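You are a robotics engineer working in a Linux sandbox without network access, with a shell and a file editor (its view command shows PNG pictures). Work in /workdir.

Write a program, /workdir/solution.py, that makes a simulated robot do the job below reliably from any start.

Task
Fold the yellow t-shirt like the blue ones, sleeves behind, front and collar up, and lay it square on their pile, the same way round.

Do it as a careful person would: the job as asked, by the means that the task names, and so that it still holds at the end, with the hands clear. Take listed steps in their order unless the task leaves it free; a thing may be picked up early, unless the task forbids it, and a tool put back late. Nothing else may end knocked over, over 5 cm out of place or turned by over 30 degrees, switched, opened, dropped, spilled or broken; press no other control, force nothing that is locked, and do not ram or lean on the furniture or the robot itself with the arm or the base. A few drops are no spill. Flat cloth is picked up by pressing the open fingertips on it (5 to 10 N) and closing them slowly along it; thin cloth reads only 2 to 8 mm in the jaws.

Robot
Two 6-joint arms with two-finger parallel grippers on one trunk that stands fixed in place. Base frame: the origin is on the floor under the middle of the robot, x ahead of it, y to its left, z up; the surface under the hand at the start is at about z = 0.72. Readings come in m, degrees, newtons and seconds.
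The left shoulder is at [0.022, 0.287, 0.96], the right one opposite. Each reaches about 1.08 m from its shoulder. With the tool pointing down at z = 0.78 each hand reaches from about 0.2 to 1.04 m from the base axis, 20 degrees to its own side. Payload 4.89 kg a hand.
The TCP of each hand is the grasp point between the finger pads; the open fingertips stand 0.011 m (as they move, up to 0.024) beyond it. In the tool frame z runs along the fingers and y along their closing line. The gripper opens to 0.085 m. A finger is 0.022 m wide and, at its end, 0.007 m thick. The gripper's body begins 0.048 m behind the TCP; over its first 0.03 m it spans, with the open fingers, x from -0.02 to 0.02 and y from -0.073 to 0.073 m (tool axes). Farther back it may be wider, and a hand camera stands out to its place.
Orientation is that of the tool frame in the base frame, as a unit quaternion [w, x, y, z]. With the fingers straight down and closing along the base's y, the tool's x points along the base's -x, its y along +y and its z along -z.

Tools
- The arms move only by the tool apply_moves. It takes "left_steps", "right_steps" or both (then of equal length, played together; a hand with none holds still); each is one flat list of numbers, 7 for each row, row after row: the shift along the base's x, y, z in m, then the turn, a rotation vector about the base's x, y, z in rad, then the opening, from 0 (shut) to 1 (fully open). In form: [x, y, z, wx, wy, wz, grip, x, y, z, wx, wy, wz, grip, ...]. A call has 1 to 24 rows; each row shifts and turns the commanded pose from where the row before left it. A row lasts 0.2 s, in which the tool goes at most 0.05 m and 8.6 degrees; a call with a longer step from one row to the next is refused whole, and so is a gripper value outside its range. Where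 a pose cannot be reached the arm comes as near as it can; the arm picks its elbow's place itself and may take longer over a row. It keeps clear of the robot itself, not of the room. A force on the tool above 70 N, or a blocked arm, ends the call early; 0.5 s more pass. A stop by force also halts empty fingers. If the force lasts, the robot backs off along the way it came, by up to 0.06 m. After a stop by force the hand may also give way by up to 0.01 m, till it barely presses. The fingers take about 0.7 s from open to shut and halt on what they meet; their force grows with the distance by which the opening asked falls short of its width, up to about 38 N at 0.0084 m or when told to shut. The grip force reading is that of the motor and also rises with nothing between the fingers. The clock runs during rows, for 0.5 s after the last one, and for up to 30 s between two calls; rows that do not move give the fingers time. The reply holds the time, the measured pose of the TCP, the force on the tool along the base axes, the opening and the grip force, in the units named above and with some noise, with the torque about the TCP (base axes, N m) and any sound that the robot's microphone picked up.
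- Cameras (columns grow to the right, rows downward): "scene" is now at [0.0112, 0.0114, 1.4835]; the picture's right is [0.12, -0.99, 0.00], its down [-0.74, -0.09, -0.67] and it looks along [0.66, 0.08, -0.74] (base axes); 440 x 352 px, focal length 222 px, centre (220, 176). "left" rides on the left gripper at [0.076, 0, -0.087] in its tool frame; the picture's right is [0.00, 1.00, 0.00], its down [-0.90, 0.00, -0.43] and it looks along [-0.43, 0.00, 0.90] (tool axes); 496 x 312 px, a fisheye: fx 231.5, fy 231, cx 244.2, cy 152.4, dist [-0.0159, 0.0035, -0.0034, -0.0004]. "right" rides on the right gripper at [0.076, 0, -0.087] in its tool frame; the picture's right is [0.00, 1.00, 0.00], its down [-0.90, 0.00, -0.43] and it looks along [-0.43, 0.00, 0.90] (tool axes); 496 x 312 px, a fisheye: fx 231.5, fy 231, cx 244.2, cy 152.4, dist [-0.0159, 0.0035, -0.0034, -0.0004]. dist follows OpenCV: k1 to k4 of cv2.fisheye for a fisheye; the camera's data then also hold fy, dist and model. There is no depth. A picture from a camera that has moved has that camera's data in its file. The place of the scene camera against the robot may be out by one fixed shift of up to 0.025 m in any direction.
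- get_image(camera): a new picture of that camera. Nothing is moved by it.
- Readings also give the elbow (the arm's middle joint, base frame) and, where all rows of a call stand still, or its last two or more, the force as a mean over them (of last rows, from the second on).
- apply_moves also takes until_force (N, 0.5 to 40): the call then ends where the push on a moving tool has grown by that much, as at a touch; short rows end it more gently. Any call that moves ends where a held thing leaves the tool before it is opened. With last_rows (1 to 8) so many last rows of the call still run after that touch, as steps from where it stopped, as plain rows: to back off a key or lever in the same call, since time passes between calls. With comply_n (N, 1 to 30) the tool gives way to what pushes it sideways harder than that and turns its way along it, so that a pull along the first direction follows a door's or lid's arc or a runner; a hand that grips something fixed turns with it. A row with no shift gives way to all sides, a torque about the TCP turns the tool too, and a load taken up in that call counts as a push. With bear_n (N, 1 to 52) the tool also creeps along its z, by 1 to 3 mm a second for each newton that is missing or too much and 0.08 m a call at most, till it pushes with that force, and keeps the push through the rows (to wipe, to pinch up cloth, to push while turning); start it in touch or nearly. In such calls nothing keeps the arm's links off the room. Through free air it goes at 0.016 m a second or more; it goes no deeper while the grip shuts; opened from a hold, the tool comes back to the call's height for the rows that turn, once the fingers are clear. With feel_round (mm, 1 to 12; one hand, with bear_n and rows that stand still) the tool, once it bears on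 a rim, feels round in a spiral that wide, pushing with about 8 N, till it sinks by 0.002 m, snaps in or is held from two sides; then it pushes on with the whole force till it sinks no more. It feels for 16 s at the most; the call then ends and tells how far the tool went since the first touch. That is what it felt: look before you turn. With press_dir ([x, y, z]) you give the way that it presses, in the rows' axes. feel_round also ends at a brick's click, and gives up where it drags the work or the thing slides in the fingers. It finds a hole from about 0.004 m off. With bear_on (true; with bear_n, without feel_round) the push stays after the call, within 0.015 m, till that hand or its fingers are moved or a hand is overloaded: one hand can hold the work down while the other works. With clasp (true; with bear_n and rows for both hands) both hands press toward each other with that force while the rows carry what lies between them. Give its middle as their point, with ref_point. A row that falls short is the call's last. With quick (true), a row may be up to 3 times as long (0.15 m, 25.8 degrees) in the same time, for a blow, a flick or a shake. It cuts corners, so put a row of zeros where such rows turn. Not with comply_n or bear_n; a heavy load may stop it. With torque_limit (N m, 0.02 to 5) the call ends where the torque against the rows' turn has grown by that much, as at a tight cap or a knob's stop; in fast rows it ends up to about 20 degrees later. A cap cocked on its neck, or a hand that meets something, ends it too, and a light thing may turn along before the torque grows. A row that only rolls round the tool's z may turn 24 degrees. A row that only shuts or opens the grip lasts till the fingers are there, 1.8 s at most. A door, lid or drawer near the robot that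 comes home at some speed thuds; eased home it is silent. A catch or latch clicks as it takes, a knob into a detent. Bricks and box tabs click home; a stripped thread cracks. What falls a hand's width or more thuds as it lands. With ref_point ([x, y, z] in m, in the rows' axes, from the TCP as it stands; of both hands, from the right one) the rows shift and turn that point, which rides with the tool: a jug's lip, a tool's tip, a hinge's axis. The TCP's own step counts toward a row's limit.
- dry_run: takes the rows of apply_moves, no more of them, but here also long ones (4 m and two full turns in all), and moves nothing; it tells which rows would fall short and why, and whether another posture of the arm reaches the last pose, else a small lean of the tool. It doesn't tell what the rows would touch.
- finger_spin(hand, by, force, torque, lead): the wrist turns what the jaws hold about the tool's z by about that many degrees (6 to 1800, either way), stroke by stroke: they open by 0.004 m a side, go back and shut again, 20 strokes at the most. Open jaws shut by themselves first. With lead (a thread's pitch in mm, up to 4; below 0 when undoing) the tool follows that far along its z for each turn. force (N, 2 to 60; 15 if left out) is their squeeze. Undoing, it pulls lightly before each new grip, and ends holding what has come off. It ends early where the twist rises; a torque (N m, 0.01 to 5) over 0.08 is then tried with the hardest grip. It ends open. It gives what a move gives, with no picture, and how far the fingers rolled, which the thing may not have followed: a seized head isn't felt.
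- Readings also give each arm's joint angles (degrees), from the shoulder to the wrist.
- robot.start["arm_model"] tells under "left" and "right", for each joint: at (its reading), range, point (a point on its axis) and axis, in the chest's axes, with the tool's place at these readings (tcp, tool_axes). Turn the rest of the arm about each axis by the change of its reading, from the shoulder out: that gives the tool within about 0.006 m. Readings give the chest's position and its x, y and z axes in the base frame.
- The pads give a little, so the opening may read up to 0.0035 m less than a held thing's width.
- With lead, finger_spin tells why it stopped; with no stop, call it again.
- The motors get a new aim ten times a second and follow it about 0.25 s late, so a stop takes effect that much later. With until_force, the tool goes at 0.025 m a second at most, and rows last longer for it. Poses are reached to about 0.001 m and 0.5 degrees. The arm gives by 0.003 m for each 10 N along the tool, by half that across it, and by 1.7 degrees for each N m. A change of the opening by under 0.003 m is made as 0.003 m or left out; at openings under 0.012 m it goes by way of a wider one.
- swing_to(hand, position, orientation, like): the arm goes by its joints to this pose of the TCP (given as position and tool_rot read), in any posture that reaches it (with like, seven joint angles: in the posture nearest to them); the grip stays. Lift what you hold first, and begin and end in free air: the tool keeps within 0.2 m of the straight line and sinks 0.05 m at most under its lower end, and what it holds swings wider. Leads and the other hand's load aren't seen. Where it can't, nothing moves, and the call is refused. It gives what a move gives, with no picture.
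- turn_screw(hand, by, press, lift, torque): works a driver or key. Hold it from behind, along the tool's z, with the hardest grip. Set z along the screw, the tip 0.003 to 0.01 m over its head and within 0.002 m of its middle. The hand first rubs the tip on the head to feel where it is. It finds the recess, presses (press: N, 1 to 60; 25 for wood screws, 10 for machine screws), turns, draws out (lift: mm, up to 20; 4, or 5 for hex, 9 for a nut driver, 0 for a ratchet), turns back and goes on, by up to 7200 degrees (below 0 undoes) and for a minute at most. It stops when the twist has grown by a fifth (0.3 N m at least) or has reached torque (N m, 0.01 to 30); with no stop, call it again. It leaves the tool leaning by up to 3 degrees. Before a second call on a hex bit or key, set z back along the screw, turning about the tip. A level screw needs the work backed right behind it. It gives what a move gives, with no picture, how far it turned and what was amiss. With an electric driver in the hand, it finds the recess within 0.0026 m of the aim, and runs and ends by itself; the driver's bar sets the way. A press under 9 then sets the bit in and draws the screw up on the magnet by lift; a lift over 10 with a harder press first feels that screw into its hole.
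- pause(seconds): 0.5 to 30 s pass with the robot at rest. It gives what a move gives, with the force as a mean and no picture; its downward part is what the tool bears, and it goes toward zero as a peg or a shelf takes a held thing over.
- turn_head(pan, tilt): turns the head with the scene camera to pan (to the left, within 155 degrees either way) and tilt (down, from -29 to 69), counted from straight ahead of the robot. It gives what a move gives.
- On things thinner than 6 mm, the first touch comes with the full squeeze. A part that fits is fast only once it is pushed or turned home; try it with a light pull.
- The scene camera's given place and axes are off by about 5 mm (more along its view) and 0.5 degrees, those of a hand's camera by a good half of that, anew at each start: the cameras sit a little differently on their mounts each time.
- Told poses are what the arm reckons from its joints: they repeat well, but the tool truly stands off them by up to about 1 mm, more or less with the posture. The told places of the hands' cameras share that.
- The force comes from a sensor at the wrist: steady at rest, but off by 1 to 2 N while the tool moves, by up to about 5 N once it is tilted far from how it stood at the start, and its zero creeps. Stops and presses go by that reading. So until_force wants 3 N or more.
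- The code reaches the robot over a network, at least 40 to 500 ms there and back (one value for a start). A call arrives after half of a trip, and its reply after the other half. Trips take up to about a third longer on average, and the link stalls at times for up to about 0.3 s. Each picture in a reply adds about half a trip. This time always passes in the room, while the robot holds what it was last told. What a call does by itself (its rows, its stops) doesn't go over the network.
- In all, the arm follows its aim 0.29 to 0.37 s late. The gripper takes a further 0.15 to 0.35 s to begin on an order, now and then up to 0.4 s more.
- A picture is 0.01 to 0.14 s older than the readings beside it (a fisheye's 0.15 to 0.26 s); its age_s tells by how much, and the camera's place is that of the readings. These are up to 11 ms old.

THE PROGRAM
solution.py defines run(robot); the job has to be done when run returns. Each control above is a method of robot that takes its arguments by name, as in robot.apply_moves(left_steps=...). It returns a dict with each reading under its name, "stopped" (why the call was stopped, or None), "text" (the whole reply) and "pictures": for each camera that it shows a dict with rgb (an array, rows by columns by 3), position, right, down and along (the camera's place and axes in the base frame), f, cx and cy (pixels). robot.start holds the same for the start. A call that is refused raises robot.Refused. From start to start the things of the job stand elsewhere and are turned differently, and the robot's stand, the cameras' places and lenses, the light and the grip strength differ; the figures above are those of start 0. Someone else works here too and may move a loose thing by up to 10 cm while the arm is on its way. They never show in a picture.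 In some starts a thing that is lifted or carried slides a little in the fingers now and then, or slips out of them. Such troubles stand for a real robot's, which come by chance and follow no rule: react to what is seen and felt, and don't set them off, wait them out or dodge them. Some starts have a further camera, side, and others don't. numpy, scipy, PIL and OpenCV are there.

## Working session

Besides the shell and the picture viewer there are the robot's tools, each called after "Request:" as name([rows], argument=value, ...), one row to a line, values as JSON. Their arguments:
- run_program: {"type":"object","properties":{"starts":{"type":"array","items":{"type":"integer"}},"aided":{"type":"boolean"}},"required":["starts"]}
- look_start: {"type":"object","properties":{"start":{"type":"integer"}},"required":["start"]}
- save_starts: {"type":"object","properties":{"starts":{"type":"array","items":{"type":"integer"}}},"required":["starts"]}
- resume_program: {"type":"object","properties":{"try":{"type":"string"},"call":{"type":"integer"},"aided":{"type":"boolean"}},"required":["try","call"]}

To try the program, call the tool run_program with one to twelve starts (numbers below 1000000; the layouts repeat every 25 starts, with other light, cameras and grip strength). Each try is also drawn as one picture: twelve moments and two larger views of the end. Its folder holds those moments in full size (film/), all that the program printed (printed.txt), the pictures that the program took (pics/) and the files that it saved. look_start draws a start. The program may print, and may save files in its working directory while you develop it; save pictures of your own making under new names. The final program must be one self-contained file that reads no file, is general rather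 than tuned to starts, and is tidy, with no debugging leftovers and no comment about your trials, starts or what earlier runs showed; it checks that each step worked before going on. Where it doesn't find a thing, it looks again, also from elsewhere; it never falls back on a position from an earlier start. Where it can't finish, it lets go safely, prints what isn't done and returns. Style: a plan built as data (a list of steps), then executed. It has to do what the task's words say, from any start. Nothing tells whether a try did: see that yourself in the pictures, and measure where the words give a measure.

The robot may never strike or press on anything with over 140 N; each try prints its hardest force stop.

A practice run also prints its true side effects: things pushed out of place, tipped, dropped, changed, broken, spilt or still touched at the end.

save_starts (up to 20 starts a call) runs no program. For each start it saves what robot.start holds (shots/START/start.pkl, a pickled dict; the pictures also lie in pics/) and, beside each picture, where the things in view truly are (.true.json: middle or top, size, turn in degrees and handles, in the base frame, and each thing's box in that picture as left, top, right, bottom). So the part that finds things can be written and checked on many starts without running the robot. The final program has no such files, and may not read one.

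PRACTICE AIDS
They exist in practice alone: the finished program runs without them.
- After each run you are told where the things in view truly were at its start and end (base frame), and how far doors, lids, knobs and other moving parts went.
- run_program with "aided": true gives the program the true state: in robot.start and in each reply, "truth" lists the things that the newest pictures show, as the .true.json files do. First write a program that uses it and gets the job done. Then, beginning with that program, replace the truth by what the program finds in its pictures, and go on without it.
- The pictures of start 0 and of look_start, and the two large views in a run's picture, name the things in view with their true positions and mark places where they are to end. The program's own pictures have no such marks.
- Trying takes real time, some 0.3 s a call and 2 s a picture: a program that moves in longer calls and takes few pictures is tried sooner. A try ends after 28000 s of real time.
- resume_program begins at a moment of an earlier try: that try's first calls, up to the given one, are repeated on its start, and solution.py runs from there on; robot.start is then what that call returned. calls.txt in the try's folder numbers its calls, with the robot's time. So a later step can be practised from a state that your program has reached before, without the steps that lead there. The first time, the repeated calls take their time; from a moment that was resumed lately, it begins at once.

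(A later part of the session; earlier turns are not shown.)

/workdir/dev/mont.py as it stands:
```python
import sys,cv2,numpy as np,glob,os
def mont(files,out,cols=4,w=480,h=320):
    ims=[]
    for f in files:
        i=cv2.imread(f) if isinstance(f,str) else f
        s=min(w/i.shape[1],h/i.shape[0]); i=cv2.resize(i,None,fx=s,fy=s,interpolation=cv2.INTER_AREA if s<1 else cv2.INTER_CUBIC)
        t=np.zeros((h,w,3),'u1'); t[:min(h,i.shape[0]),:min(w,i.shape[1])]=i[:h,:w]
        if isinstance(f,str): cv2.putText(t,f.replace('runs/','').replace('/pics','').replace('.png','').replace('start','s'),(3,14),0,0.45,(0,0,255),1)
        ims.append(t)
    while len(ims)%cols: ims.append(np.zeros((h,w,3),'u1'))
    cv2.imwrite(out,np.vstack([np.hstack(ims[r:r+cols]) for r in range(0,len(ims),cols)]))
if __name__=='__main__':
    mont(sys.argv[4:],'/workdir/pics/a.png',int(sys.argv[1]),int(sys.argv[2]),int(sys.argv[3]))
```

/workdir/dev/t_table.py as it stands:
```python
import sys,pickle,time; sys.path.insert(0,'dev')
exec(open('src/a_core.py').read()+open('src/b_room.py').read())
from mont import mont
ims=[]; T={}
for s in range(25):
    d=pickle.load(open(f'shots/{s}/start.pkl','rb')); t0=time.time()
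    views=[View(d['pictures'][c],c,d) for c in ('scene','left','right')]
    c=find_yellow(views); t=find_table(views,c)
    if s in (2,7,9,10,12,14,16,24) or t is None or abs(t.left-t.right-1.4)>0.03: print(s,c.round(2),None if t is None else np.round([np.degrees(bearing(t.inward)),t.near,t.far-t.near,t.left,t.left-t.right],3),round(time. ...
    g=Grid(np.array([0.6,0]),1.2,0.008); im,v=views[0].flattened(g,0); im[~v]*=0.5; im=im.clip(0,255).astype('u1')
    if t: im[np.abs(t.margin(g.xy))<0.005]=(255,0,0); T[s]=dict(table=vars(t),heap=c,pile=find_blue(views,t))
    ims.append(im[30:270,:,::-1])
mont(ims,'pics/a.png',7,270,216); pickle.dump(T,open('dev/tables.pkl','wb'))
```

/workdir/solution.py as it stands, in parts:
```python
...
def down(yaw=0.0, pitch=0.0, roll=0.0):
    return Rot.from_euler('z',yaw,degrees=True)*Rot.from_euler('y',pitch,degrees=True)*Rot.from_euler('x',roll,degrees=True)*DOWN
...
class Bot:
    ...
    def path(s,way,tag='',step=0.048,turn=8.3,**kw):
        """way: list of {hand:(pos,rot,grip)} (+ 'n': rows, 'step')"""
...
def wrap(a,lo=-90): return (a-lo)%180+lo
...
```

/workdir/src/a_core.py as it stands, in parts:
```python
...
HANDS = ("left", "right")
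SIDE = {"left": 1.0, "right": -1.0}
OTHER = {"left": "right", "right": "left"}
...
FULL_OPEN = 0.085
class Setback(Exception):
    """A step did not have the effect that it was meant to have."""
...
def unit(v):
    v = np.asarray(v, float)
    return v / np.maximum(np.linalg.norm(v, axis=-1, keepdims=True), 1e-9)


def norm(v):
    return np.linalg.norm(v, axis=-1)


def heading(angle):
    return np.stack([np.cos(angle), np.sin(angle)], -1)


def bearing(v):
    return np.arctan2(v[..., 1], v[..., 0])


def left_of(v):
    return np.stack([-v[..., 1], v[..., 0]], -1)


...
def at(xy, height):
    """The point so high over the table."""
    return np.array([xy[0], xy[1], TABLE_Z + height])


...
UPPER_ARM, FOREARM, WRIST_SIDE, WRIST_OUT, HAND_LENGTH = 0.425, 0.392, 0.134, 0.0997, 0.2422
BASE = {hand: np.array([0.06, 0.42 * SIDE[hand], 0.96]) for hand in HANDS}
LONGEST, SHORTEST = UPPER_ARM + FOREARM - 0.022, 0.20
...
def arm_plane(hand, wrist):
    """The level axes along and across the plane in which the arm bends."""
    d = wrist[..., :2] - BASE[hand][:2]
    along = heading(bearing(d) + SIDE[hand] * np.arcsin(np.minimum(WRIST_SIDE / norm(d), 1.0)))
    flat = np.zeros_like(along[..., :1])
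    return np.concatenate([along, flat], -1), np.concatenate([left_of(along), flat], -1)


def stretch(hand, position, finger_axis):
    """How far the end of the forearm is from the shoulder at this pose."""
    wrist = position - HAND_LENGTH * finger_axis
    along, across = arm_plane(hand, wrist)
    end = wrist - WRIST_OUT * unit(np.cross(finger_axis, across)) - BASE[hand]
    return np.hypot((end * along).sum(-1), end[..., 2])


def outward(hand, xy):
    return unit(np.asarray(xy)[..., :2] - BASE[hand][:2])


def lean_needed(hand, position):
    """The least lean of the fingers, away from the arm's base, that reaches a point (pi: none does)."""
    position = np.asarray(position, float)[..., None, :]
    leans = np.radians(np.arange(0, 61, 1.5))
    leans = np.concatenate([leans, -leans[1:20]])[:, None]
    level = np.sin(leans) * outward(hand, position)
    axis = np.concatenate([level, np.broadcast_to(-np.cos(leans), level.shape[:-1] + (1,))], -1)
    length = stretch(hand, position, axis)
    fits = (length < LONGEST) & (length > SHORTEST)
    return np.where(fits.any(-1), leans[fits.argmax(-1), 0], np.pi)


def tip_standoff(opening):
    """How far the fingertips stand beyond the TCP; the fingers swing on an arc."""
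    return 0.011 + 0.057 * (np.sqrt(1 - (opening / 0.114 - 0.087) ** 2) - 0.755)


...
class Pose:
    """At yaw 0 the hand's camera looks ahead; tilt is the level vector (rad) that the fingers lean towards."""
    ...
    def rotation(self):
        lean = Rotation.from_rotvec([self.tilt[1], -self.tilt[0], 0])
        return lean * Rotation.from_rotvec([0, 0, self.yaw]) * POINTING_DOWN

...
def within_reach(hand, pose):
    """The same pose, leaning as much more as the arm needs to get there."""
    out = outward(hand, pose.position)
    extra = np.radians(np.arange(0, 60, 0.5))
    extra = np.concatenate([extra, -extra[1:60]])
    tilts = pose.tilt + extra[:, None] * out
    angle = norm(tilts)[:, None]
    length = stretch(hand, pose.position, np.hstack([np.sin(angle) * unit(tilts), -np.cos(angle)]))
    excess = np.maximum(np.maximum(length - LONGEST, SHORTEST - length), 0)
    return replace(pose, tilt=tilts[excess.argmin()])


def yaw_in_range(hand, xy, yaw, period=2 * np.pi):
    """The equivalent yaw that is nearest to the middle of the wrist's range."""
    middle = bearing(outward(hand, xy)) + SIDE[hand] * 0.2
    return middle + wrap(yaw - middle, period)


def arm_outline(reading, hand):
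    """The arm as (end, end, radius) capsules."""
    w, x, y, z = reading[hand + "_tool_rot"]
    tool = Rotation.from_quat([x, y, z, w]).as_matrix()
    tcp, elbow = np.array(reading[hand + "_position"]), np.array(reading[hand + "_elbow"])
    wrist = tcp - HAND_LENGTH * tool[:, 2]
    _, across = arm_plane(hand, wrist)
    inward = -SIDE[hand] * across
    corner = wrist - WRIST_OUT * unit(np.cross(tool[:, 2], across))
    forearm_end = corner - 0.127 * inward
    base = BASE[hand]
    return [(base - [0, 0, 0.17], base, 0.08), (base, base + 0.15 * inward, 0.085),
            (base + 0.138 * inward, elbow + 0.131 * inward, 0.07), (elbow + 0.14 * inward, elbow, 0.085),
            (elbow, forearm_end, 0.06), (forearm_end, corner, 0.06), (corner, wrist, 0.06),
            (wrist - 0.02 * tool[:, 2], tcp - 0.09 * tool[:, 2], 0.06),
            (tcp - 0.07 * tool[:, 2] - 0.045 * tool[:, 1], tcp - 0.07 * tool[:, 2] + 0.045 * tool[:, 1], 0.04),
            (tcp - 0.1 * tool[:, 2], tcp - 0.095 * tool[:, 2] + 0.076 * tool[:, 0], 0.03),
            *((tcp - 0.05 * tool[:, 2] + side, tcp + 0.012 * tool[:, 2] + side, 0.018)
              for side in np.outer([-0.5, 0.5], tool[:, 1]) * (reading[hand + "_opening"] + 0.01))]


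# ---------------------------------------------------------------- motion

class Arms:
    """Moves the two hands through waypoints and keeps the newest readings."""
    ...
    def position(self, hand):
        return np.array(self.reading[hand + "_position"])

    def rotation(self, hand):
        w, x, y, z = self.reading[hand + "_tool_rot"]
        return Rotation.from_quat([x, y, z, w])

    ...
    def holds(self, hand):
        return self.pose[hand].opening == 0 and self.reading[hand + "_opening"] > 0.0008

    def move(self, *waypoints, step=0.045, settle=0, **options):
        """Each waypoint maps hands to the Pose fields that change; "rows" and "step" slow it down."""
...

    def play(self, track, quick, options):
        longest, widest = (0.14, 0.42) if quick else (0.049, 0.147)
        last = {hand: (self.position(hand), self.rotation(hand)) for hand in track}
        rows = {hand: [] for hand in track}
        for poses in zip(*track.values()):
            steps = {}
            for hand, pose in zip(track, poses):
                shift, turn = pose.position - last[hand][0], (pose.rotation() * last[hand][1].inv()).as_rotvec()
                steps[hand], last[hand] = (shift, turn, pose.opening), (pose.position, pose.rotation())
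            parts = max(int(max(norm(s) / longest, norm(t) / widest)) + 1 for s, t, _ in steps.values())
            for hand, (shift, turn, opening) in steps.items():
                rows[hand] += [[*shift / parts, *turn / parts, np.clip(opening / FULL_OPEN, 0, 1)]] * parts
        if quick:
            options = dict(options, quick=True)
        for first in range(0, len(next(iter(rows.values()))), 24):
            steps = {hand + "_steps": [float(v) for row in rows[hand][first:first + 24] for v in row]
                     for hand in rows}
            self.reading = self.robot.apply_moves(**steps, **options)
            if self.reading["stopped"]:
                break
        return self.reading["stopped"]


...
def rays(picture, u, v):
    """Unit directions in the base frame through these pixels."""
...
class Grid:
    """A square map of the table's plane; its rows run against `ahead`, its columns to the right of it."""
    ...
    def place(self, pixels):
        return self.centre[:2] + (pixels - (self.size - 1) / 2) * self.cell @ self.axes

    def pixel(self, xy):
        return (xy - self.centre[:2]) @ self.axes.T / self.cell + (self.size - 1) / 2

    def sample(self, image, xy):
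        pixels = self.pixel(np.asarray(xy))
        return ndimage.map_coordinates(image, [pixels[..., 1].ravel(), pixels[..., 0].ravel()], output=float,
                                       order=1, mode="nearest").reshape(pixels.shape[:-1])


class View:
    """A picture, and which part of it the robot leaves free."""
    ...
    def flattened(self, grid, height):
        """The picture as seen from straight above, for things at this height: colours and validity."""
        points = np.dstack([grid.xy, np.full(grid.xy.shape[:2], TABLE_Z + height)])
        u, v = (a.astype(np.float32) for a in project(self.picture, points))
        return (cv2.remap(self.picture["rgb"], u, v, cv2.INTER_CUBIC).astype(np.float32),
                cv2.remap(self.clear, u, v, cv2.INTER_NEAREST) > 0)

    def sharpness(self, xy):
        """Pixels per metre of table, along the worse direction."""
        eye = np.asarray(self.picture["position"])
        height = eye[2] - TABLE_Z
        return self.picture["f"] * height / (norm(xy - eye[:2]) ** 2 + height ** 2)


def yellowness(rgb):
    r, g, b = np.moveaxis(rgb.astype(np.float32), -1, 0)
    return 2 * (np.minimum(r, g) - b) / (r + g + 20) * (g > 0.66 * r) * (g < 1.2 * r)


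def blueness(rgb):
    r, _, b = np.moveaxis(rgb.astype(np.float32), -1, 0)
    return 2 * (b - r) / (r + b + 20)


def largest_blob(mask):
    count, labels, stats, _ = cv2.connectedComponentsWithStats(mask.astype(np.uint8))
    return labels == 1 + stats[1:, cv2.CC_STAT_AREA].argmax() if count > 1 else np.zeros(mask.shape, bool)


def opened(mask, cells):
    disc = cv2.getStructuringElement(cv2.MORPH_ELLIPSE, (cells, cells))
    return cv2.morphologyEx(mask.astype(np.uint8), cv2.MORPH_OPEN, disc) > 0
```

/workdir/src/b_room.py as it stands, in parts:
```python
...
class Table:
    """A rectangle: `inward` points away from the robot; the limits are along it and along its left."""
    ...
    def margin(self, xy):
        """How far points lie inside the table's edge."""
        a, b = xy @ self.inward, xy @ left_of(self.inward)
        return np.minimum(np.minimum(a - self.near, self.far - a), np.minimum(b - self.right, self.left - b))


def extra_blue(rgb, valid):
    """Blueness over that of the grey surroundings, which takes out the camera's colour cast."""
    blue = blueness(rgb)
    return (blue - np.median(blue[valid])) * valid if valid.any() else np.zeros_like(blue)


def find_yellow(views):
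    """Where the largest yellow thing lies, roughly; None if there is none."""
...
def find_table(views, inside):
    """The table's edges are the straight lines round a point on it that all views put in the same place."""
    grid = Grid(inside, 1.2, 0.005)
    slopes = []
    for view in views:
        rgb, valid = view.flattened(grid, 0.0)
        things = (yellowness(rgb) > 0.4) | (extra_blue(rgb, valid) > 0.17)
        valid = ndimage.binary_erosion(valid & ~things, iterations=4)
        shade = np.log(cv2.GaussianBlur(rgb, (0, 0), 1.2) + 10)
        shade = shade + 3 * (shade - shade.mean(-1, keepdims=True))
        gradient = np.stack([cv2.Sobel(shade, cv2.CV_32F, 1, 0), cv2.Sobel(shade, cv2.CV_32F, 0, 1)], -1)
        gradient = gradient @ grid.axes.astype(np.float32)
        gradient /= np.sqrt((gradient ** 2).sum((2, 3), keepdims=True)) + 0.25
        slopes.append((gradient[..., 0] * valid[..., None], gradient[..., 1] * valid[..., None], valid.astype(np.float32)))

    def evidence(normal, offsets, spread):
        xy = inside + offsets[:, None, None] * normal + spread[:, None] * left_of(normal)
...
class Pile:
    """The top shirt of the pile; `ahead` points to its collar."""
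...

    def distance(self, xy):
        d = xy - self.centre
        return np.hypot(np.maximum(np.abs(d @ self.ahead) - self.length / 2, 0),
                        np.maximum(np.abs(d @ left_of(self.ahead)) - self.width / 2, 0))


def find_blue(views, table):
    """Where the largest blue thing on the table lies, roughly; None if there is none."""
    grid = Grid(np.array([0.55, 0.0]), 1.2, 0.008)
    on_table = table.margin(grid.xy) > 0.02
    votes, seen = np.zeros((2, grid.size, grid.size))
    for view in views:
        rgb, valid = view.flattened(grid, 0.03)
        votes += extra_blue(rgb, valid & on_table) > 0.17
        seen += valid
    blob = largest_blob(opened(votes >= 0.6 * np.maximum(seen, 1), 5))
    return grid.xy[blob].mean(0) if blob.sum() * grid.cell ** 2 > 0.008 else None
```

View /workdir/pics/a.png

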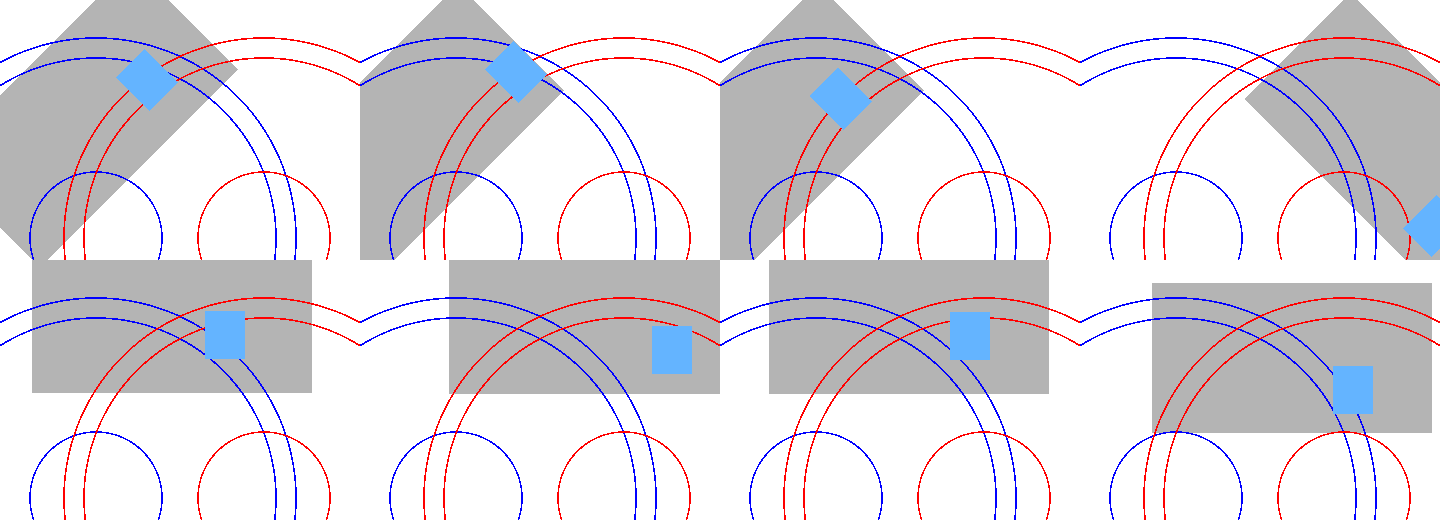

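```bash
cd /workdir && python3 - <<'E'
s=open('src/a_core.py').read()
i=s.index('def arm_outline'); j=s.index('# ---------------------------------------------------------------- motion')
s=s[:i]+'''def finger_axis(tilt):
    angle = norm(tilt)[..., None]
    return np.concatenate([np.sin(angle) * unit(tilt), -np.cos(angle)], -1)


def arm_links(hand, tcp, axis):
    """The arm up to the gripper as (end, end, radius) capsules, with the elbow up."""
    base, up = BASE[hand], np.array([0.0, 0.0, 1.0])
    wrist = tcp - HAND_LENGTH * axis
    along, across = arm_plane(hand, wrist)
    inward = -SIDE[hand] * across
    corner = wrist - WRIST_OUT * unit(np.cross(axis, across))
    forearm_end = corner - WRIST_SIDE * inward
    x, z = (forearm_end - base) @ along, forearm_end[2] - base[2]
    span = np.hypot(x, z)
    rise = np.arctan2(z, x) + np.arccos(min(1.0, (UPPER_ARM ** 2 + span ** 2 - FOREARM ** 2) / (2 * UPPER_ARM * span)))
    elbow = base + UPPER_ARM * (np.cos(rise) * along + np.sin(rise) * up)
    return [(base - 0.17 * up, base, 0.08), (base, base + 0.15 * inward, 0.08),
            (base + 0.138 * inward, elbow + 0.138 * inward, 0.065), (elbow + 0.14 * inward, elbow, 0.08),
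            (elbow, forearm_end, 0.055), (forearm_end, corner, 0.06), (corner, wrist, 0.06),
            (wrist - 0.02 * axis, tcp - 0.09 * axis, 0.055)]


def arm_outline(reading, hand):
    """The whole arm, with its gripper and camera, as capsules."""
    w, x, y, z = reading[hand + "_tool_rot"]
    ex, ey, ez = Rotation.from_quat([x, y, z, w]).as_matrix().T
    tcp, gap = np.array(reading[hand + "_position"]), reading[hand + "_opening"] / 2 + 0.005
    return arm_links(hand, tcp, ez) + [
        (tcp - 0.07 * ez - 0.045 * ey, tcp - 0.07 * ez + 0.045 * ey, 0.04),
        (tcp - 0.1 * ez, tcp - 0.095 * ez + 0.076 * ex, 0.03),
        *((tcp - 0.05 * ez + side * ey, tcp + 0.012 * ez + side * ey, 0.018) for side in (-gap, gap))]


def arm_gap(poses):
    """The air between the two arms at these poses."""
    beads = []
    for hand in HANDS:
        pose = within_reach(hand, poses[hand])
        axis = finger_axis(pose.tilt)
        parts = arm_links(hand, pose.position, axis) + [(pose.position - 0.09 * axis, pose.position - 0.05 * axis, 0.075)]
        beads.append(np.array([[*(a + share * (b - a)), radius] for a, b, radius in parts
                               for share in np.linspace(0, 1, 2 + int(norm(b - a) / 0.06))]))
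    a, b = beads[0][:, None], beads[1]
    return (norm(a[..., :3] - b[:, :3]) - a[..., 3] - b[:, 3]).min()


'''+s[j:]
s=s.replace('''    angle = norm(tilts)[:, None]
    length = stretch(hand, pose.position, np.hstack([np.sin(angle) * unit(tilts), -np.cos(angle)]))
''','''    length = stretch(hand, pose.position, finger_axis(tilts))
''')
i=s.index('def lean_needed'); j=s.index('def tip_standoff')
s=s[:i]+'''def lean_needed(hand, xy, height):
    """The least lean of the fingers, away from the arm's base, that reaches points at this height (pi: none does)."""
    radii, leans = np.arange(0.16, 1.2, 0.01), np.radians(np.arange(0, 61, 1.5))
    leans = np.concatenate([leans, -leans[1:20]])
    points = np.array([at(BASE[hand][:2] + [radius, 0], height) for radius in radii])[:, None]
    length = stretch(hand, points, finger_axis(np.outer(leans, [1, 0])))
    fits = (length < LONGEST) & (length > SHORTEST)
    least = np.where(fits.any(-1), np.abs(leans[fits.argmax(-1)]), np.pi)
    return np.interp(norm(np.asarray(xy) - BASE[hand][:2]), radii, least)


'''+s[j:]
s=s.replace("def stretch(hand, position, finger_axis):","def stretch(hand, position, axis):").replace("wrist = position - HAND_LENGTH * finger_axis\n","wrist = position - HAND_LENGTH * axis\n").replace("np.cross(finger_axis, across)","np.cross(axis, across)")
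open('src/a_core.py','w').write(s)
s=open('src/b_room.py').read()
s=s.replace('''        things = (yellowness(rgb) > 0.4) | (extra_blue(rgb, valid) > 0.17)
        valid = ndimage.binary_erosion(valid & ~things, iterations=4)
''','''        things = opened((yellowness(rgb) > 0.4) | (extra_blue(rgb, valid & (norm(grid.xy - inside) < 0.4)) > 0.12), 3)
        things |= valid & (blueness(rgb) > np.median(blueness(rgb)[valid]) + 0.2) if valid.any() else False
        valid = ndimage.binary_erosion(valid, iterations=4) & ~ndimage.binary_dilation(things, iterations=8)
''')
open('src/b_room.py','w').write(s)
E
cat > src/c_sheet.py <<'E'
# ---------------------------------------------------------------- the shirt as seen from above

class Sheet:
    """A map of the yellow shirt on the table, put together from several views."""

    def __init__(self, views, centre, table, height=0.004, half=0.45):
        self.views = views
        self.grid = grid = Grid(np.asarray(centre, float), half, 0.002)
        on_table = table.margin(grid.xy) > -0.03
        self.rgb, total = np.zeros((grid.size, grid.size, 3)), np.zeros((grid.size, grid.size))
        for view in views:
            rgb, valid = view.flattened(grid, height)
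            bare = valid & (table.margin(grid.xy) > 0.02) & (yellowness(rgb) < 0.2)
            if bare.sum() > 500:
                fade = np.minimum(cv2.distanceTransform(valid.astype(np.uint8), cv2.DIST_L2, 3) / 6, 1)
                weight = fade ** 2 * (view.sharpness(grid.xy) / 400) ** 12
                self.rgb += weight[..., None] * rgb * 150 / np.median(rgb[bare], 0)
                total += weight
        self.known = total > 0
        self.rgb /= np.maximum(total, 1e-30)[..., None]
        yellow = cv2.GaussianBlur(yellowness(self.rgb), (0, 0), 0.8)
        self.mask = ndimage.binary_fill_holes(largest_blob(opened((yellow > 0.36) & on_table, 3)))
        self.points = grid.xy[self.mask]
        self.area = len(self.points) * grid.cell ** 2
        if self.area < 0.004:
            raise Setback("the yellow shirt is not in sight")
        self.centre = self.points.mean(0)
        contour = max(cv2.findContours(self.mask.astype(np.uint8), cv2.RETR_EXTERNAL, cv2.CHAIN_APPROX_NONE)[0], key=len)
        self.outline = grid.place(contour[:, 0].astype(float))
        self.hidden = (grid.sample(ndimage.binary_dilation(~self.known, iterations=3), self.outline) > 0).mean()

    def inward(self, tip):
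        """The direction from a point of the outline into the cloth."""
        return unit(self.points[norm(self.points - tip) < 0.04].mean(0) - tip)

    def farthest(self, origin):
        return self.outline[norm(self.outline - origin).argmax()]


E
cat > src/d_skills.py <<'E'
# ---------------------------------------------------------------- handling cloth

FREE_STEP = 0.085
UPRIGHT = np.zeros(2)


@dataclass
class Grip:
    """A pinch at `xy`, with the fingers closing along `across`, on cloth up to `thickness` high."""
    xy: np.ndarray
    across: np.ndarray
    width: float = 0.045
    thickness: float = 0.012


@dataclass
class Lay:
    """The hands come down while they travel `run` along `way`; their middle ends at `end`."""
    end: np.ndarray
    way: np.ndarray
    run: float
    offsets: dict
    cost: float

    def spot(self, hand, before_end=0.0):
        return self.end - before_end * self.way + self.offsets[hand] * left_of(self.way)


class Cell:
    """The robot at its table: looking, pinching and laying down."""

    def __init__(self, robot):
        self.robot, self.arms = robot, Arms(robot)
        self.table = self.pile = self.sheet = None

    # ---- looking

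    def shoot(self, *cameras):
        views = []
        for camera in cameras:
            reply = self.robot.get_image(camera=camera)
            views.append(View(reply["pictures"][camera], camera, self.arms.reading))
        return views

    def viewpoint(self, hand, target, height, aside=0.0):
        """A pose with the target in the free part of the hand's picture, `aside` to the hand's own side of it."""
        way = outward(hand, target)
        for lean in np.radians([0, -8, 5, -16, 10, 15, 20, 25, 30, 35, 40, 45]):
            pose = Pose(np.zeros(3), yaw_in_range(hand, target, bearing(way)), lean * way, FULL_OPEN)
            eye = target - height * np.tan(lean + 0.22) * way + SIDE[hand] * aside * left_of(way)
            pose.position = at(eye, height) - pose.rotation().apply([0.076, 0, -0.087])
            if SHORTEST + 0.05 < stretch(hand, pose.position, finger_axis(pose.tilt)) < LONGEST:
                return pose
        return None

    def parked(self, hand, work):
        """A pose out of the way of the other hand, which works at `work`."""
        way = bearing(outward(hand, work)) + SIDE[hand] * 0.6
        way = SIDE[hand] * max(SIDE[hand] * way, -0.1)
        return dict(position=at(BASE[hand][:2] + 0.5 * heading(way), 0.36), yaw=way, tilt=UPRIGHT, opening=FULL_OPEN)

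    def look(self, target, hands=HANDS, height=0.46, first=()):
        """Views of a place on the table from these hands, after the waypoints `first`."""
        for aside in np.arange(0.1 if len(hands) > 1 else 0.0, 0.45, 0.03):
            poses = {hand: self.viewpoint(hand, target, height, aside) for hand in hands}
            able = [hand for hand in hands if poses[hand]]
            poses = {hand: pose or Pose(**self.parked(hand, target)) for hand, pose in poses.items()}
            if arm_gap({**self.arms.pose, **poses}) > 0.05:
                break
        self.arms.move(*first, {hand: vars(pose) for hand, pose in poses.items()}, step=FREE_STEP, settle=2)
        return self.shoot(*able)

    def room(self, xy):
        """The distance to the table's edge or the pile."""
        return np.minimum(self.table.margin(xy), self.pile.distance(xy) - 0.025)

    def best_hand(self, *spots):
        """The hand that works at these spots with most ease."""
        def strain(hand):
            return max(lean_needed(hand, xy, 0.025) + abs(norm(xy - BASE[hand][:2]) - 0.62) for xy in spots)
        return min(HANDS, key=strain)

    # ---- pinching and letting go

    def pinch_pose(self, hand, grip):
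        """The pose with the open fingertips just over the cloth."""
        pose = Pose(at(grip.xy, 0.025), 0.0, UPRIGHT, grip.width)
        pose = within_reach(hand, pose)
        lean = norm(pose.tilt)
        if lean > 0.62:
            raise Setback(f"the cloth is out of the {hand} hand's reach")
        yaw = bearing(pose.tilt) if lean > 0.06 else bearing(grip.across) + np.pi / 2
        pose.yaw = yaw_in_range(hand, grip.xy, yaw, np.pi)
        pose.position = (at(grip.xy, grip.thickness + 0.002 + 0.011 * np.sin(lean))
                         - tip_standoff(grip.width) * finger_axis(pose.tilt))
        return pose

    def pinch(self, grips, park=False):
        poses = {hand: self.pinch_pose(hand, grip) for hand, grip in grips.items()}
        above = {hand: vars(replace(pose, position=pose.position + [0, 0, 0.06])) for hand, pose in poses.items()}
        if park:
            above.update({OTHER[hand]: self.parked(OTHER[hand], grip.xy) for hand, grip in grips.items()})
        self.arms.move(above, {"rows": 1}, {**{hand: vars(pose) for hand, pose in poses.items()}, "step": 0.032},
                       step=FREE_STEP)
        self.squeeze(grips)
        for hand in grips:
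            if not self.arms.holds(hand):
                raise Setback(f"the {hand} hand caught no cloth")

    def squeeze(self, grips):
        """Press the open fingertips on the cloth and close them along it."""
        self.arms.press({hand: [grip.width, grip.width * 0.5, 0.0] for hand, grip in grips.items()}, 6.0)

    def let_go(self, hands, width=0.04):
        """Waypoints that open these hands and draw them up."""
        pose = self.arms.pose
        return [{hand: dict(opening=width) for hand in hands},
                {**{hand: dict(position=pose[hand].position + [0, 0, 0.07]) for hand in hands}, "step": 0.036}]

    def check_hold(self, hands):
        for hand in hands:
            if not self.arms.holds(hand):
                raise Setback(f"the cloth slipped out of the {hand} hand")

    # ---- laying down what hangs from the hands

    def plan_lay(self, offsets, hang, halves, picker=None, wish=None):
        """Where to lay cloth that hangs `hang` long; it spreads halves[0] to each side at the hands, halves[1] below.

        `offsets` places the holding hands to the left of their way; `picker` has to reach the lower end."""
        grid = Grid(np.array([0.6, 0.0]), 0.9, 0.025)
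        ends = grid.xy[self.table.margin(grid.xy) > 0.03][:, None]
        ways = heading(np.radians(np.arange(0, 360, 7.5)))
        side = left_of(ways)
        here = np.mean([self.arms.position(hand)[:2] for hand in offsets], 0)
        lays = []
        for share in (1.1, 1.0, 0.9, 0.8, 0.7):
            run = share * hang
            tail = ends - min(run, hang) * ways
            cost = 6 * (1.1 - share) + 0.3 * norm(tail - here) + (wish(ends, ways) if wish else 0)
            for along in np.linspace(0, 1, 4):
                half = halves[0] + min(1.0, 1.5 * along) * (halves[1] - halves[0])
                for sign in (-1, 0, 1):
                    room = self.room(ends + along * (tail - ends) + sign * half * side)
                    cost += 12 * np.maximum(0.03 - room, 0) + 0.5 * np.maximum(0.08 - room, 0)
            for hand, offset in offsets.items():
                high = lean_needed(hand, ends - run * ways + offset * side, hang + 0.06)
                low = lean_needed(hand, ends + offset * side, 0.03)
                cost += 0.4 * high + 1.5 * low + 30 * (np.maximum(high - 0.95, 0) + np.maximum(low - 0.6, 0))
            if picker:
                lean = lean_needed(picker, tail, 0.025)
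                cost += 2 * lean + 30 * np.maximum(lean - 0.3, 0)
            for index in np.argsort(cost, None)[:400]:
                i, j = np.unravel_index(index, cost.shape)
                lays.append(Lay(ends[i, 0], ways[j], run, offsets, cost[i, j]))
        for lay in sorted(lays, key=lambda lay: lay.cost):
            if self.arms_stay_apart(lay, hang, picker):
                return lay
        raise Setback("there is no room to lay the shirt down")

    def arms_stay_apart(self, lay, hang, picker):
        def pose(xy, height):
            return Pose(at(xy, height), 0.0, UPRIGHT, 0.0)
        moments = [{hand: pose(lay.spot(hand, back), height) for hand in lay.offsets}
                   for back, height in ((0.0, 0.03), (lay.run, hang + 0.06))]
        if picker:
            moments[0].setdefault(picker, pose(lay.end - hang * lay.way, 0.03))
        return all(arm_gap(poses) > 0.03 for poses in moments if len(poses) == 2)

    def held_at(self, lay, back, height):
        """The waypoint with the holding hands `back` before the lay's end, closing along its way."""
        point = {}
        for hand in lay.offsets:
            xy = lay.spot(hand, back)
            middle = yaw_in_range(hand, lay.spot(hand, lay.run / 2), bearing(lay.way) + np.pi / 2, np.pi)
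            point[hand] = dict(position=at(xy, height), yaw=middle, tilt=UPRIGHT)
        return point

    def hoist(self, lay, hang, aside=None):
        """Lift the held cloth clear of the table and carry it to where the lay begins."""
        height = hang + 0.06
        goal = self.held_at(lay, lay.run, height)
        middle = np.mean([self.arms.position(hand)[:2] for hand in lay.offsets], 0)
        shift = (self.sheet.centre - middle) * 0.7
        up = {}
        for hand in lay.offsets:
            xy = self.arms.position(hand)[:2] + shift
            while lean_needed(hand, xy, 0.8 * height) > 0.8:
                xy = xy + 0.05 * (goal[hand]["position"][:2] - xy)
            up[hand] = dict(position=at(xy, 0.8 * height))
        self.arms.move({**up, **(aside or {})}, goal)
        self.check_hold(lay.offsets)

    def lay_down(self, lay, hang):
        steep = self.held_at(lay, lay.run, min(lay.run, hang + 0.02))
        low = self.held_at(lay, max(lay.run - hang - 0.02, 0.0) + 0.02, 0.055)
        self.arms.move(steep, low, {**self.held_at(lay, 0.0, 0.036), "step": 0.025})
        self.check_hold(lay.offsets)


E
python3 - <<'E'
s=open('/workdir/src/a_core.py').read()
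s=s.replace('''    def play(self, track''','''    def press(self, openings, force):
        """Go through these openings while the fingertips bear down with this force."""
        steps = {hand + "_steps": [v for width in widths for v in (0, 0, 0, 0, 0, 0, width / FULL_OPEN)]
                 for hand, widths in openings.items()}
        self.reading = self.robot.apply_moves(**steps, bear_n=force)
        for hand, widths in openings.items():
            self.pose[hand] = replace(self.pose[hand], position=self.position(hand), opening=widths[-1])

    def play(self, track''')
open('/workdir/src/a_core.py','w').write(s)
E
cat > dev/hooks.py <<'E'

# ======== development hooks
import pickle, time, traceback
np.set_printoptions(precision=3, suppress=True, linewidth=200)
def log(*a):
    with open('log.txt','a') as f: print(*a,file=f)
class Spy:
    def __init__(s,robot):
        s._r=robot; s.start=robot.start; s.Refused=robot.Refused; s.truth={}; s.n=0; s.t=robot.start.get('t',0); s.keep(robot.start); s.t0=time.time()
    def keep(s,rep):
        for t in rep.get('truth') or []:
            s.truth[t['name'] if 'size' not in t else 'pile%.2f'%t['centre'][2]]=t
    def __getattr__(s,name):
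        f=getattr(s._r,name)
        def call(**kw):
            rep=f(**kw); s.n+=1; s.keep(rep); s.t=rep.get('t',s.t)
            who='/'.join(x.name for x in traceback.extract_stack()[-6:-1] if x.name not in('play','move','run','call','<module>','press','wrapped'))[-44:]
            if name=='get_image': log(s.n,'pic',kw['camera'])
            else: log(s.n,f"{s.t:.1f}",who,*[f"{h[0]}{np.array(rep[h+'_position'])} F{np.array(rep[h+'_force'])} o{rep[h+'_opening']*1000:.1f}" for h in HANDS if h+'_steps' in kw],(rep.get('stopped') or '')[:90],*[l[:170] for l in rep['text'].split('\n') if not l.startswith(('t:','left_','right_','chest','head','stopped')) and 'joints allow' not in l])
            return rep
        return call
    def shirt(s): return s.truth.get('yellow t-shirt')
SAVED=[0]
def save(cell,tag,views,**extra):
    SAVED[0]+=1; r=cell.robot
    log('SAVE',SAVED[0],tag,{k:v for k,v in (r.shirt() or {}).items() if k in('own_corners','lies_open','neck','top_z')})
    pickle.dump(dict(tag=tag,views=[(v.picture,v.camera,np.packbits(v.clear)) for v in views],truth=dict(r.truth),table=cell.table and vars(cell.table),pile=cell.pile and vars(cell.pile),reading={k:v for k,v in cell.arms.reading.items() if k not in('pictures','text')},n=r.n,**extra),open(f'v{SAVED[0]:02d}_{tag}.pkl','wb'))
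E
cat > dev/exp1.py <<'E'
def survey(cell):
    st=cell.robot.start
    views=[View(st['pictures'][c],c,st) for c in ('scene','left','right')]
    heap=find_yellow(views)
    more=cell.look(heap,height=0.52)
    views+=more; heap=find_yellow(views)
    cell.table=find_table(views,heap); save(cell,'survey',views,centre=heap)
    p=find_blue(views,cell.table); cell.pile=Pile(p,cell.table.inward,0.24,0.26,0.04)
    log(cell.table,cell.pile)
    cell.sheet=Sheet(more,heap,cell.table,0.02)
def tipgrip(sheet,tip,depth=0.02,th=0.02):
    u=sheet.inward(tip); return Grip(tip+depth*u,u,thickness=th)
def see(cell,tag,target,hands=HANDS,first=(),height=0.46):
    v=cell.look(target,hands,height,first); save(cell,tag,v,centre=target); cell.sheet=Sheet(v,target,cell.table); return cell.sheet
def stretch_out(cell,lay):
    a=cell.arms; u=unit(a.position('left')-a.position('right')); u[2]=0
    a.move({'left':dict(position=a.position('left')+0.05*u),'right':dict(position=a.position('right')-0.05*u)},step=0.005,until_force=3.5)
    w=norm(a.position('left')-a.position('right')); log('taut at',w); return w
def shake(cell):
    a=cell.arms; p={h:a.pose[h].position for h in HANDS}
    a.move(*[{h:dict(position=p[h]+[0,0,dz]) for h in HANDS} for dz in (0.1,0,0.1,0,0)],step=0.13)
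def spread(cell,w,hang,half,do_shake,taut=True):
    lay=cell.plan_lay({'left':-w/2,'right':w/2},hang,(w/2+0.01,half)); log(lay)
    cell.hoist(lay,hang)
    if taut:
        w=stretch_out(cell,lay)-0.01; lay.offsets={'left':-w/2,'right':w/2}
    if do_shake: shake(cell)
    save(cell,'hang',cell.shoot('scene'))
    cell.lay_down(lay,hang)
    return see(cell,'spread',lay.end-hang/2*lay.way,first=cell.let_go(HANDS))
def run(robot):
    robot=Spy(robot); cell=Cell(robot); a=cell.arms
    var=int(robot.start['pictures']['scene']['f']*10)%4; log('variant',var)
    try:
        survey(cell); sh=cell.sheet
        robot.turn_head(pan=float(np.degrees(bearing(cell.table.inward))*0.6),tilt=42)
        tip=sh.farthest(sh.centre)
        if var%2: tip=sh.farthest(tip)
        main=cell.best_hand(tip); cell.pinch({main:tipgrip(sh,tip,0.03,0.045)},park=True)
        main2='left' if cell.table.inward[1]>-0.3 else 'right'
        lay=cell.plan_lay({main:0},0.42,(0.05,0.14),picker=main2); log(lay)
        cell.hoist(lay,0.42); cell.lay_down(lay,0.42); held=a.position(main)[:2]
        sh=see(cell,'trail1',lay.end-0.18*lay.way,first=cell.let_go([main]))
        main=main2; cell.pinch({main:tipgrip(sh,sh.farthest(held))},park=True)
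        oth=OTHER[main]
        lay=cell.plan_lay({main:0},0.47,(0.05,0.14),picker=oth); log(lay)
        cell.hoist(lay,0.47); cell.lay_down(lay,0.47); held=a.position(main)[:2]
        sh=see(cell,'trail2',lay.end-0.36*lay.way,[oth],height=0.40)
        tip=sh.farthest(held); g=tipgrip(sh,tip); cell.pinch({oth:g})
        sh=spread(cell,norm(g.xy-held)-0.02,0.31,0.2,var>=2)
        oc=np.array(robot.shirt()['own_corners'])
        def exposed(p): return norm(sh.outline-p[:2]).min()<0.015 and p[2]<0.74
        pair=(0,1) if exposed(oc[0]) and exposed(oc[1]) else (2,3) if exposed(oc[2]) and exposed(oc[3]) else None
        log('pair',pair)
        if pair:
            tips=[sh.outline[norm(sh.outline-oc[k,:2]).argmin()] for k in pair]; tips.sort(key=lambda p:-(p@left_of(cell.table.inward)))
            cell.pinch({h:tipgrip(sh,t) for h,t in zip(HANDS,tips)})
            sh=spread(cell,*((0.21,0.39,0.22) if pair==(0,1) else (0.36,0.33,0.16)),var>=2)
    except Exception:
        log(traceback.format_exc()); print(traceback.format_exc().splitlines()[-1])
    print('wall',round(time.time()-robot.t0))
E
cat > dev/mk.sh <<'E'
#!/bin/bash
cd /workdir; cat src/[a-y]_*.py dev/hooks.py "$@" > solution.py; python3 -m py_compile solution.py
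E
dev/mk.sh dev/exp1.py
cat > dev/t_lay.py <<'E'
import sys,pickle,time; sys.path.insert(0,'dev')
exec(open('solution.py').read())
from mont import mont
L={7:(45,.433,.557,(.85,.165)),10:(45,.48,.752,(.89,.12)),12:(45,.48,.75,(.756,.297)),9:(-45,.48,.59,(.12,-.87)),11:(0,.583,.742,(.875,-.227)),21:(0,.58,.453,(.8,-.66)),3:(0,.58,.656,(.87,-.35)),2:(0,.383,.542,(.6,-.465))}
ims=[]
for s,(a,near,left,p) in L.items():
    class R: start=pickle.load(open(f'shots/{s}/start.pkl','rb'))
    c=Cell(R); t=c.table=Table(heading(np.radians(a)),near,near+.75,left-1.4,left); c.pile=Pile(np.array(p),t.inward,.22,.25,.04)
    g=Grid(np.array([0.6,0]),0.9,0.005); main='left' if a>-10 else 'right'
    for name,args in dict(trail=({main:0},0.47,(0.05,0.14),OTHER[main]),diag=({'left':-.21,'right':.21},0.31,(.22,.2)),pull=({'left':-.125,'right':.125},0.39,(.14,.22)),push=({'left':.125,'right':-.125},0.39,(.14,.22))).items():
        im=np.full((g.size,g.size,3),255,'u1'); im[t.margin(g.xy)>0]=180; im[c.pile.distance(g.xy)==0]=(255,180,100)
        P=lambda p:tuple(g.pixel(p).astype(int))
        for h in HANDS: cv2.circle(im,P(BASE[h][:2]),16,(0,0,0),2)
        t0=time.time()
        try:
            lay=c.plan_lay(*args); sd=left_of(lay.way); tl=lay.end-args[1]*lay.way
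            cv2.fillPoly(im,[np.array([P(lay.end+args[2][0]*sd),P(tl+args[2][1]*sd),P(tl-args[2][1]*sd),P(lay.end-args[2][0]*sd)])],(0,220,255))
            for h in lay.offsets: cv2.arrowedLine(im,P(lay.spot(h,lay.run)),P(lay.spot(h)),(255,0,0) if h=='left' else (0,0,255),2)
            txt=f'{lay.cost:.1f} r{lay.run/args[1]:.1f}'
        except Setback: txt='none'
        cv2.putText(im,f'{s} {name} {txt} {time.time()-t0:.1f}s',(5,300),0,0.6,(0,0,0),2); ims.append(im[50:310])
mont(ims,'pics/a.png',8,240,174)
E
python3 dev/t_lay.py; python3 dev/t_table.py
```

```text
2 [ 0.62 -0.14] [0.501 0.388 0.755 0.542 1.405] 0.5 [ 0.58663406 -0.46180776]
7 [0.51 0.35] [44.138  0.433  0.77   0.557  1.4  ] 0.5 [0.84716883 0.16436364]
9 [ 0.37 -0.55] [-44.422   0.485   0.745   0.59    1.425] 0.5 [ 0.13556688 -0.87922293]
10 [0.62 0.4 ] [44.821  0.477  0.8    0.577  1.005] 0.5 None
12 [0.49 0.46] None 0.5 None
14 [ 0.75 -0.16] [0.298 0.478 0.77  0.541 1.4  ] 0.5 [ 0.72805678 -0.45338801]
15 [ 0.65 -0.08] [0.337 0.479 0.77  0.581 1.43 ] 0.5 [ 0.65790199 -0.54550077]
16 [ 0.43 -0.51] [-44.948   0.476   0.755   0.598   1.32 ] 0.5 [ 0.20911111 -0.85920988]
20 [ 0.8  -0.22] [-0.178  0.534  0.79   0.653  1.6  ] 0.8 [ 0.77945344 -0.60917863]
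24 [ 0.8  -0.13] [-0.181  0.526  0.765  0.552  1.405] 0.5 [ 0.71630816 -0.47352266]
```

```bash
cd /workdir && python3 dev/t_lay.py
```

```text
(no output)
```

View /workdir/pics/a.png

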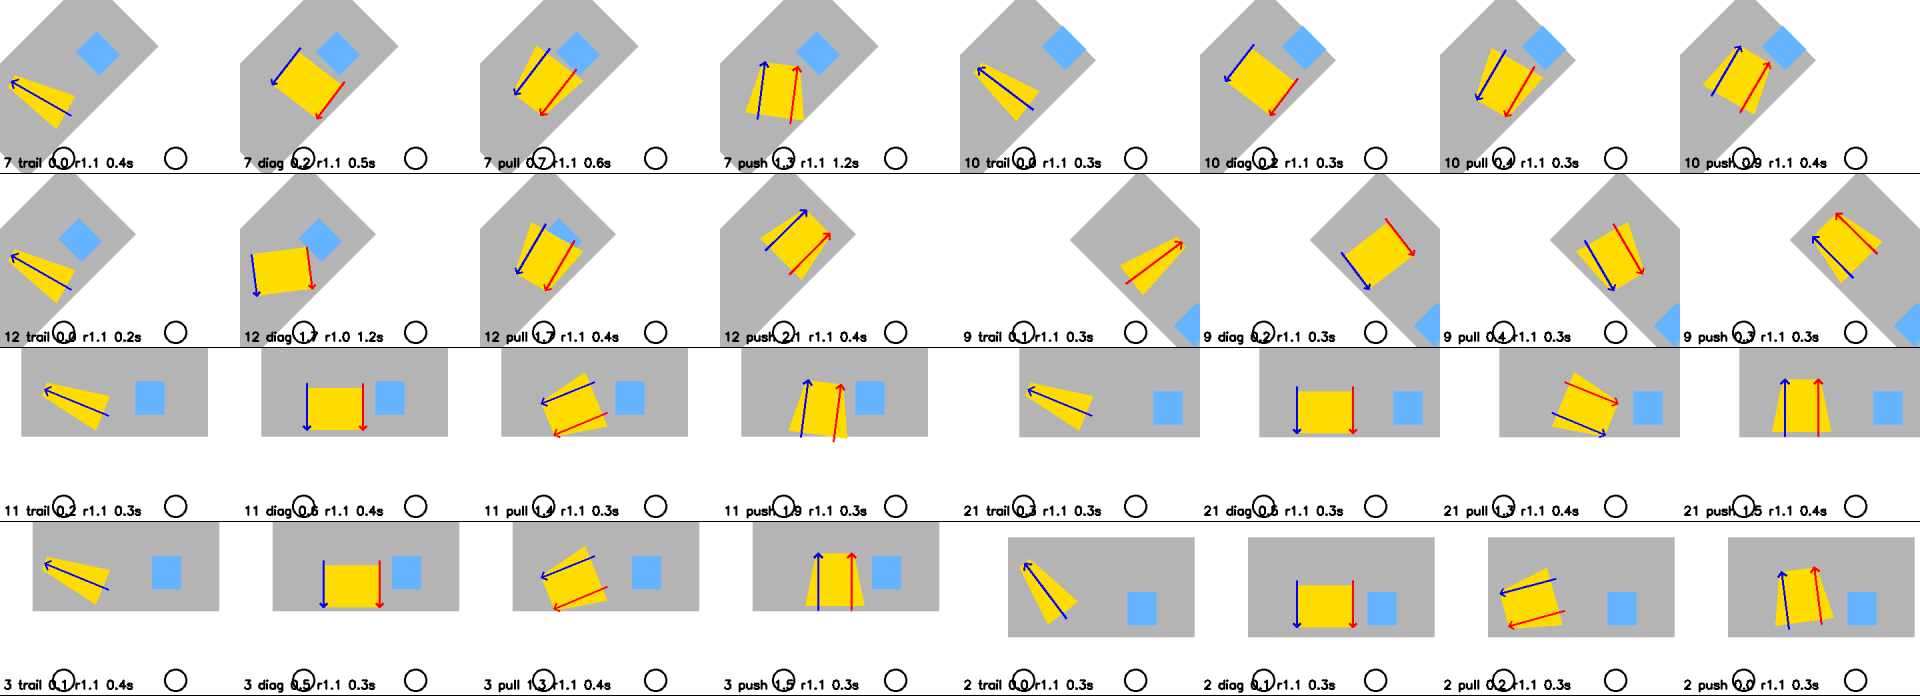

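```bash
cd /workdir && python3 - <<'E'
s=open('src/b_room.py').read()
i=s.index('    def distance(self, xy):'); j=s.index('def find_blue')
s=s[:i]+'''    def distance(self, xy):
        """How far points lie outside the pile; negative inside."""
        d = xy - self.centre
        a, b = np.abs(d @ self.ahead) - self.length / 2, np.abs(d @ left_of(self.ahead)) - self.width / 2
        return np.hypot(np.maximum(a, 0), np.maximum(b, 0)) + np.minimum(np.maximum(a, b), 0)


'''+s[j:]
open('src/b_room.py','w').write(s)
E
cat > dev/mock.py <<'E'
import sys,pickle,time,os,json
src=open('/workdir/solution.py').read(); exec(src)
LAY={7:(45,.433,.557,(.85,.165)),10:(45,.48,.752,(.89,.12)),12:(45,.48,.75,(.756,.297)),9:(-45,.48,.59,(.12,-.87)),11:(0,.583,.742,(.875,-.227)),21:(0,.58,.453,(.8,-.66)),3:(0,.58,.656,(.87,-.35)),2:(0,.383,.542,(.6,-.465)),0:(0,.48,.644,(.777,-.357))}
TEE=np.array([(-.135,0),(.135,0),(.135,.23),(.18,.21),(.215,.29),(.14,.35),(.05,.37),(0,.355),(-.05,.37),(-.14,.35),(-.215,.29),(-.18,.21),(-.135,.23)])
class Mock:
    class Refused(Exception): pass
    def __init__(s,n):
        s.start=pickle.load(open(f'/workdir/shots/{n}/start.pkl','rb')); a,near,left,p=LAY[n]
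        s.table=Table(heading(np.radians(a)),near,near+.75,left-1.4,left); s.pile=Pile(np.array(p),s.table.inward,.175,.215,.04)
        s.r={k:v for k,v in s.start.items() if k!='pictures'}; s.r['text']=''
        c=np.array(json.load(open(f'/workdir/shots/{n}/pics/000_scene.true.json'))['things'][0]['centre'][:2])
        s.poly=c+(TEE-[0,.18])*0.5; s.trace={h:[] for h in HANDS}; s.g=Grid(np.array([.6,0]),1.5,0.003)
    def R(s,h): w,x,y,z=s.r[h+'_tool_rot']; return Rotation.from_quat([x,y,z,w])
    def rep(s):
        oc=[[*s.poly[k],.722] for k in (0,1,10,4)]
        return dict(s.r,truth=[dict(name='yellow t-shirt',own_corners=oc,neck=[*s.poly[7],.722],lies_open=1)])
    def apply_moves(s,left_steps=None,right_steps=None,quick=False,until_force=None,bear_n=None,**kw):
        s.r['stopped']=None; steps={h:np.array(v).reshape(-1,7) for h,v in (('left',left_steps),('right',right_steps)) if v}
        assert len({len(v) for v in steps.values()})==1 and len(next(iter(steps.values())))<=24
        for i in range(len(next(iter(steps.values())))):
            for h,rows in steps.items():
                r=rows[i]; assert norm(r[:3])<=(.15 if quick else .05) and np.degrees(norm(r[3:6]))<=(25.8 if quick else 8.6) and 0<=r[6]<=1
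                p=np.array(s.r[h+'_position'])+r[:3]; R=Rotation.from_rotvec(r[3:6])*s.R(h); x,y,z,w=R.as_quat()
                L=stretch(h,p,R.apply([0,0,1]))
                if not 0.17<L<0.817: print('  REACH',h,p,L)
                if p[2]<0.735: print('  LOW',h,p)
                rel=wrap(bearing(-R.apply([1,0,0])[:2])-bearing(outward(h,p))-SIDE[h]*0.2)
                if abs(rel)>2.9: print('  J6',h,rel)
                was=s.r[h+'_opening']<0.01
                s.r[h+'_position']=list(p); s.r[h+'_tool_rot']=[w,x,y,z]; s.r[h+'_opening']=max(r[6]*.085,.003)
                if r[6]==0: s.trace[h].append(p)
            ps={h:Pose(np.array(s.r[h+'_position']),0,unit(s.R(h).apply([0,0,1])[:2])*np.arccos(min(1,-s.R(h).apply([0,0,1])[2])),0) for h in HANDS}
            if arm_gap(ps)<0.0: print('  GAP',round(arm_gap(ps),3),ps['left'].position,ps['right'].position)
            s.r['t']+=0.2
        hs=[h for h in HANDS if s.r[h+'_opening']<0.01 and len(s.trace[h])>8 and s.r[h+'_position'][2]<0.77]
        if hs:
            e=np.mean([s.trace[h][-1] for h in hs],0)[:2]; w=unit(np.mean([s.trace[h][-7] for h in hs],0)[:2]-e)
            if norm(w)>.5: s.poly=e+TEE[:,1:]*w+TEE[:,:1]*left_of(w)*(1 if len(hs)==2 else .4)
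        s.r['t']+=0.7; return s.rep()
    def turn_head(s,**kw): return s.rep()
    def pause(s,seconds): return s.rep()
    def get_image(s,camera):
        p=dict(s.start['pictures'][camera])
        if camera in HANDS:
            R=s.R(camera); p.update(position=np.array(s.r[camera+'_position'])+R.apply([.076,0,-.087]),right=R.apply([0,1,0]),down=R.apply([-.9036,0,-.4283]),along=R.apply([-.4283,0,.9036]))
        g=s.g; tex=np.zeros((g.size,g.size,3),'u1'); tex[:]=(170,160,140); tex[s.table.margin(g.xy)>0]=(150,150,152); tex[s.pile.distance(g.xy)<0]=(120,160,200)
        cv2.fillPoly(tex,[g.pixel(s.poly).astype(int)],(215,185,50))
        H,W=p['rgb'].shape[:2]; d=rays(p,*np.meshgrid(np.arange(W)*1.,np.arange(H)*1.)); t=(0.722-p['position'][2])/np.minimum(d[...,2],-1e-3)
        px=g.pixel(p['position'][:2]+d[...,:2]*t[...,None]).astype('f4'); p['rgb']=cv2.remap(tex,px[...,0],px[...,1],cv2.INTER_LINEAR,borderValue=(170,160,140))
        return dict(s.rep(),pictures={camera:p})
os.makedirs('/tmp/mock',exist_ok=True); os.chdir('/tmp/mock')
for n in map(int,sys.argv[1:]):
    if os.path.exists('log.txt'): os.remove('log.txt')
    m=Mock(n); print('== start',n); run(m); print('t',round(m.r['t']))
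E
dev/mk.sh dev/exp1.py; python3 dev/mock.py 0 2 7 9 11 12 21 2>&1 | head -70
```

```text
== start 0
wall 6
t 70
== start 2
wall 6
t 71
== start 7
  GAP -0.004 [0.569 0.669 0.791] [0.356 0.456 0.791]
  GAP -0.009 [0.569 0.669 0.826] [0.356 0.456 0.826]
wall 5
t 65
== start 9
wall 5
t 78
== start 11
  GAP -0.0 [0.56  0.429 1.08 ] [0.681 0.363 1.2  ]
  GAP -0.011 [0.56  0.429 1.08 ] [0.681 0.363 1.16 ]
wall 6
t 67
== start 12
AttributeError: 'NoneType' object has no attribute 'margin'
wall 1
t 2
== start 21
  REACH right [ 1.036 -0.118  1.27 ] 0.8272599482306487
  REACH right [ 1.036 -0.118  1.27 ] 0.8272599482306487
wall 5
t 77
```

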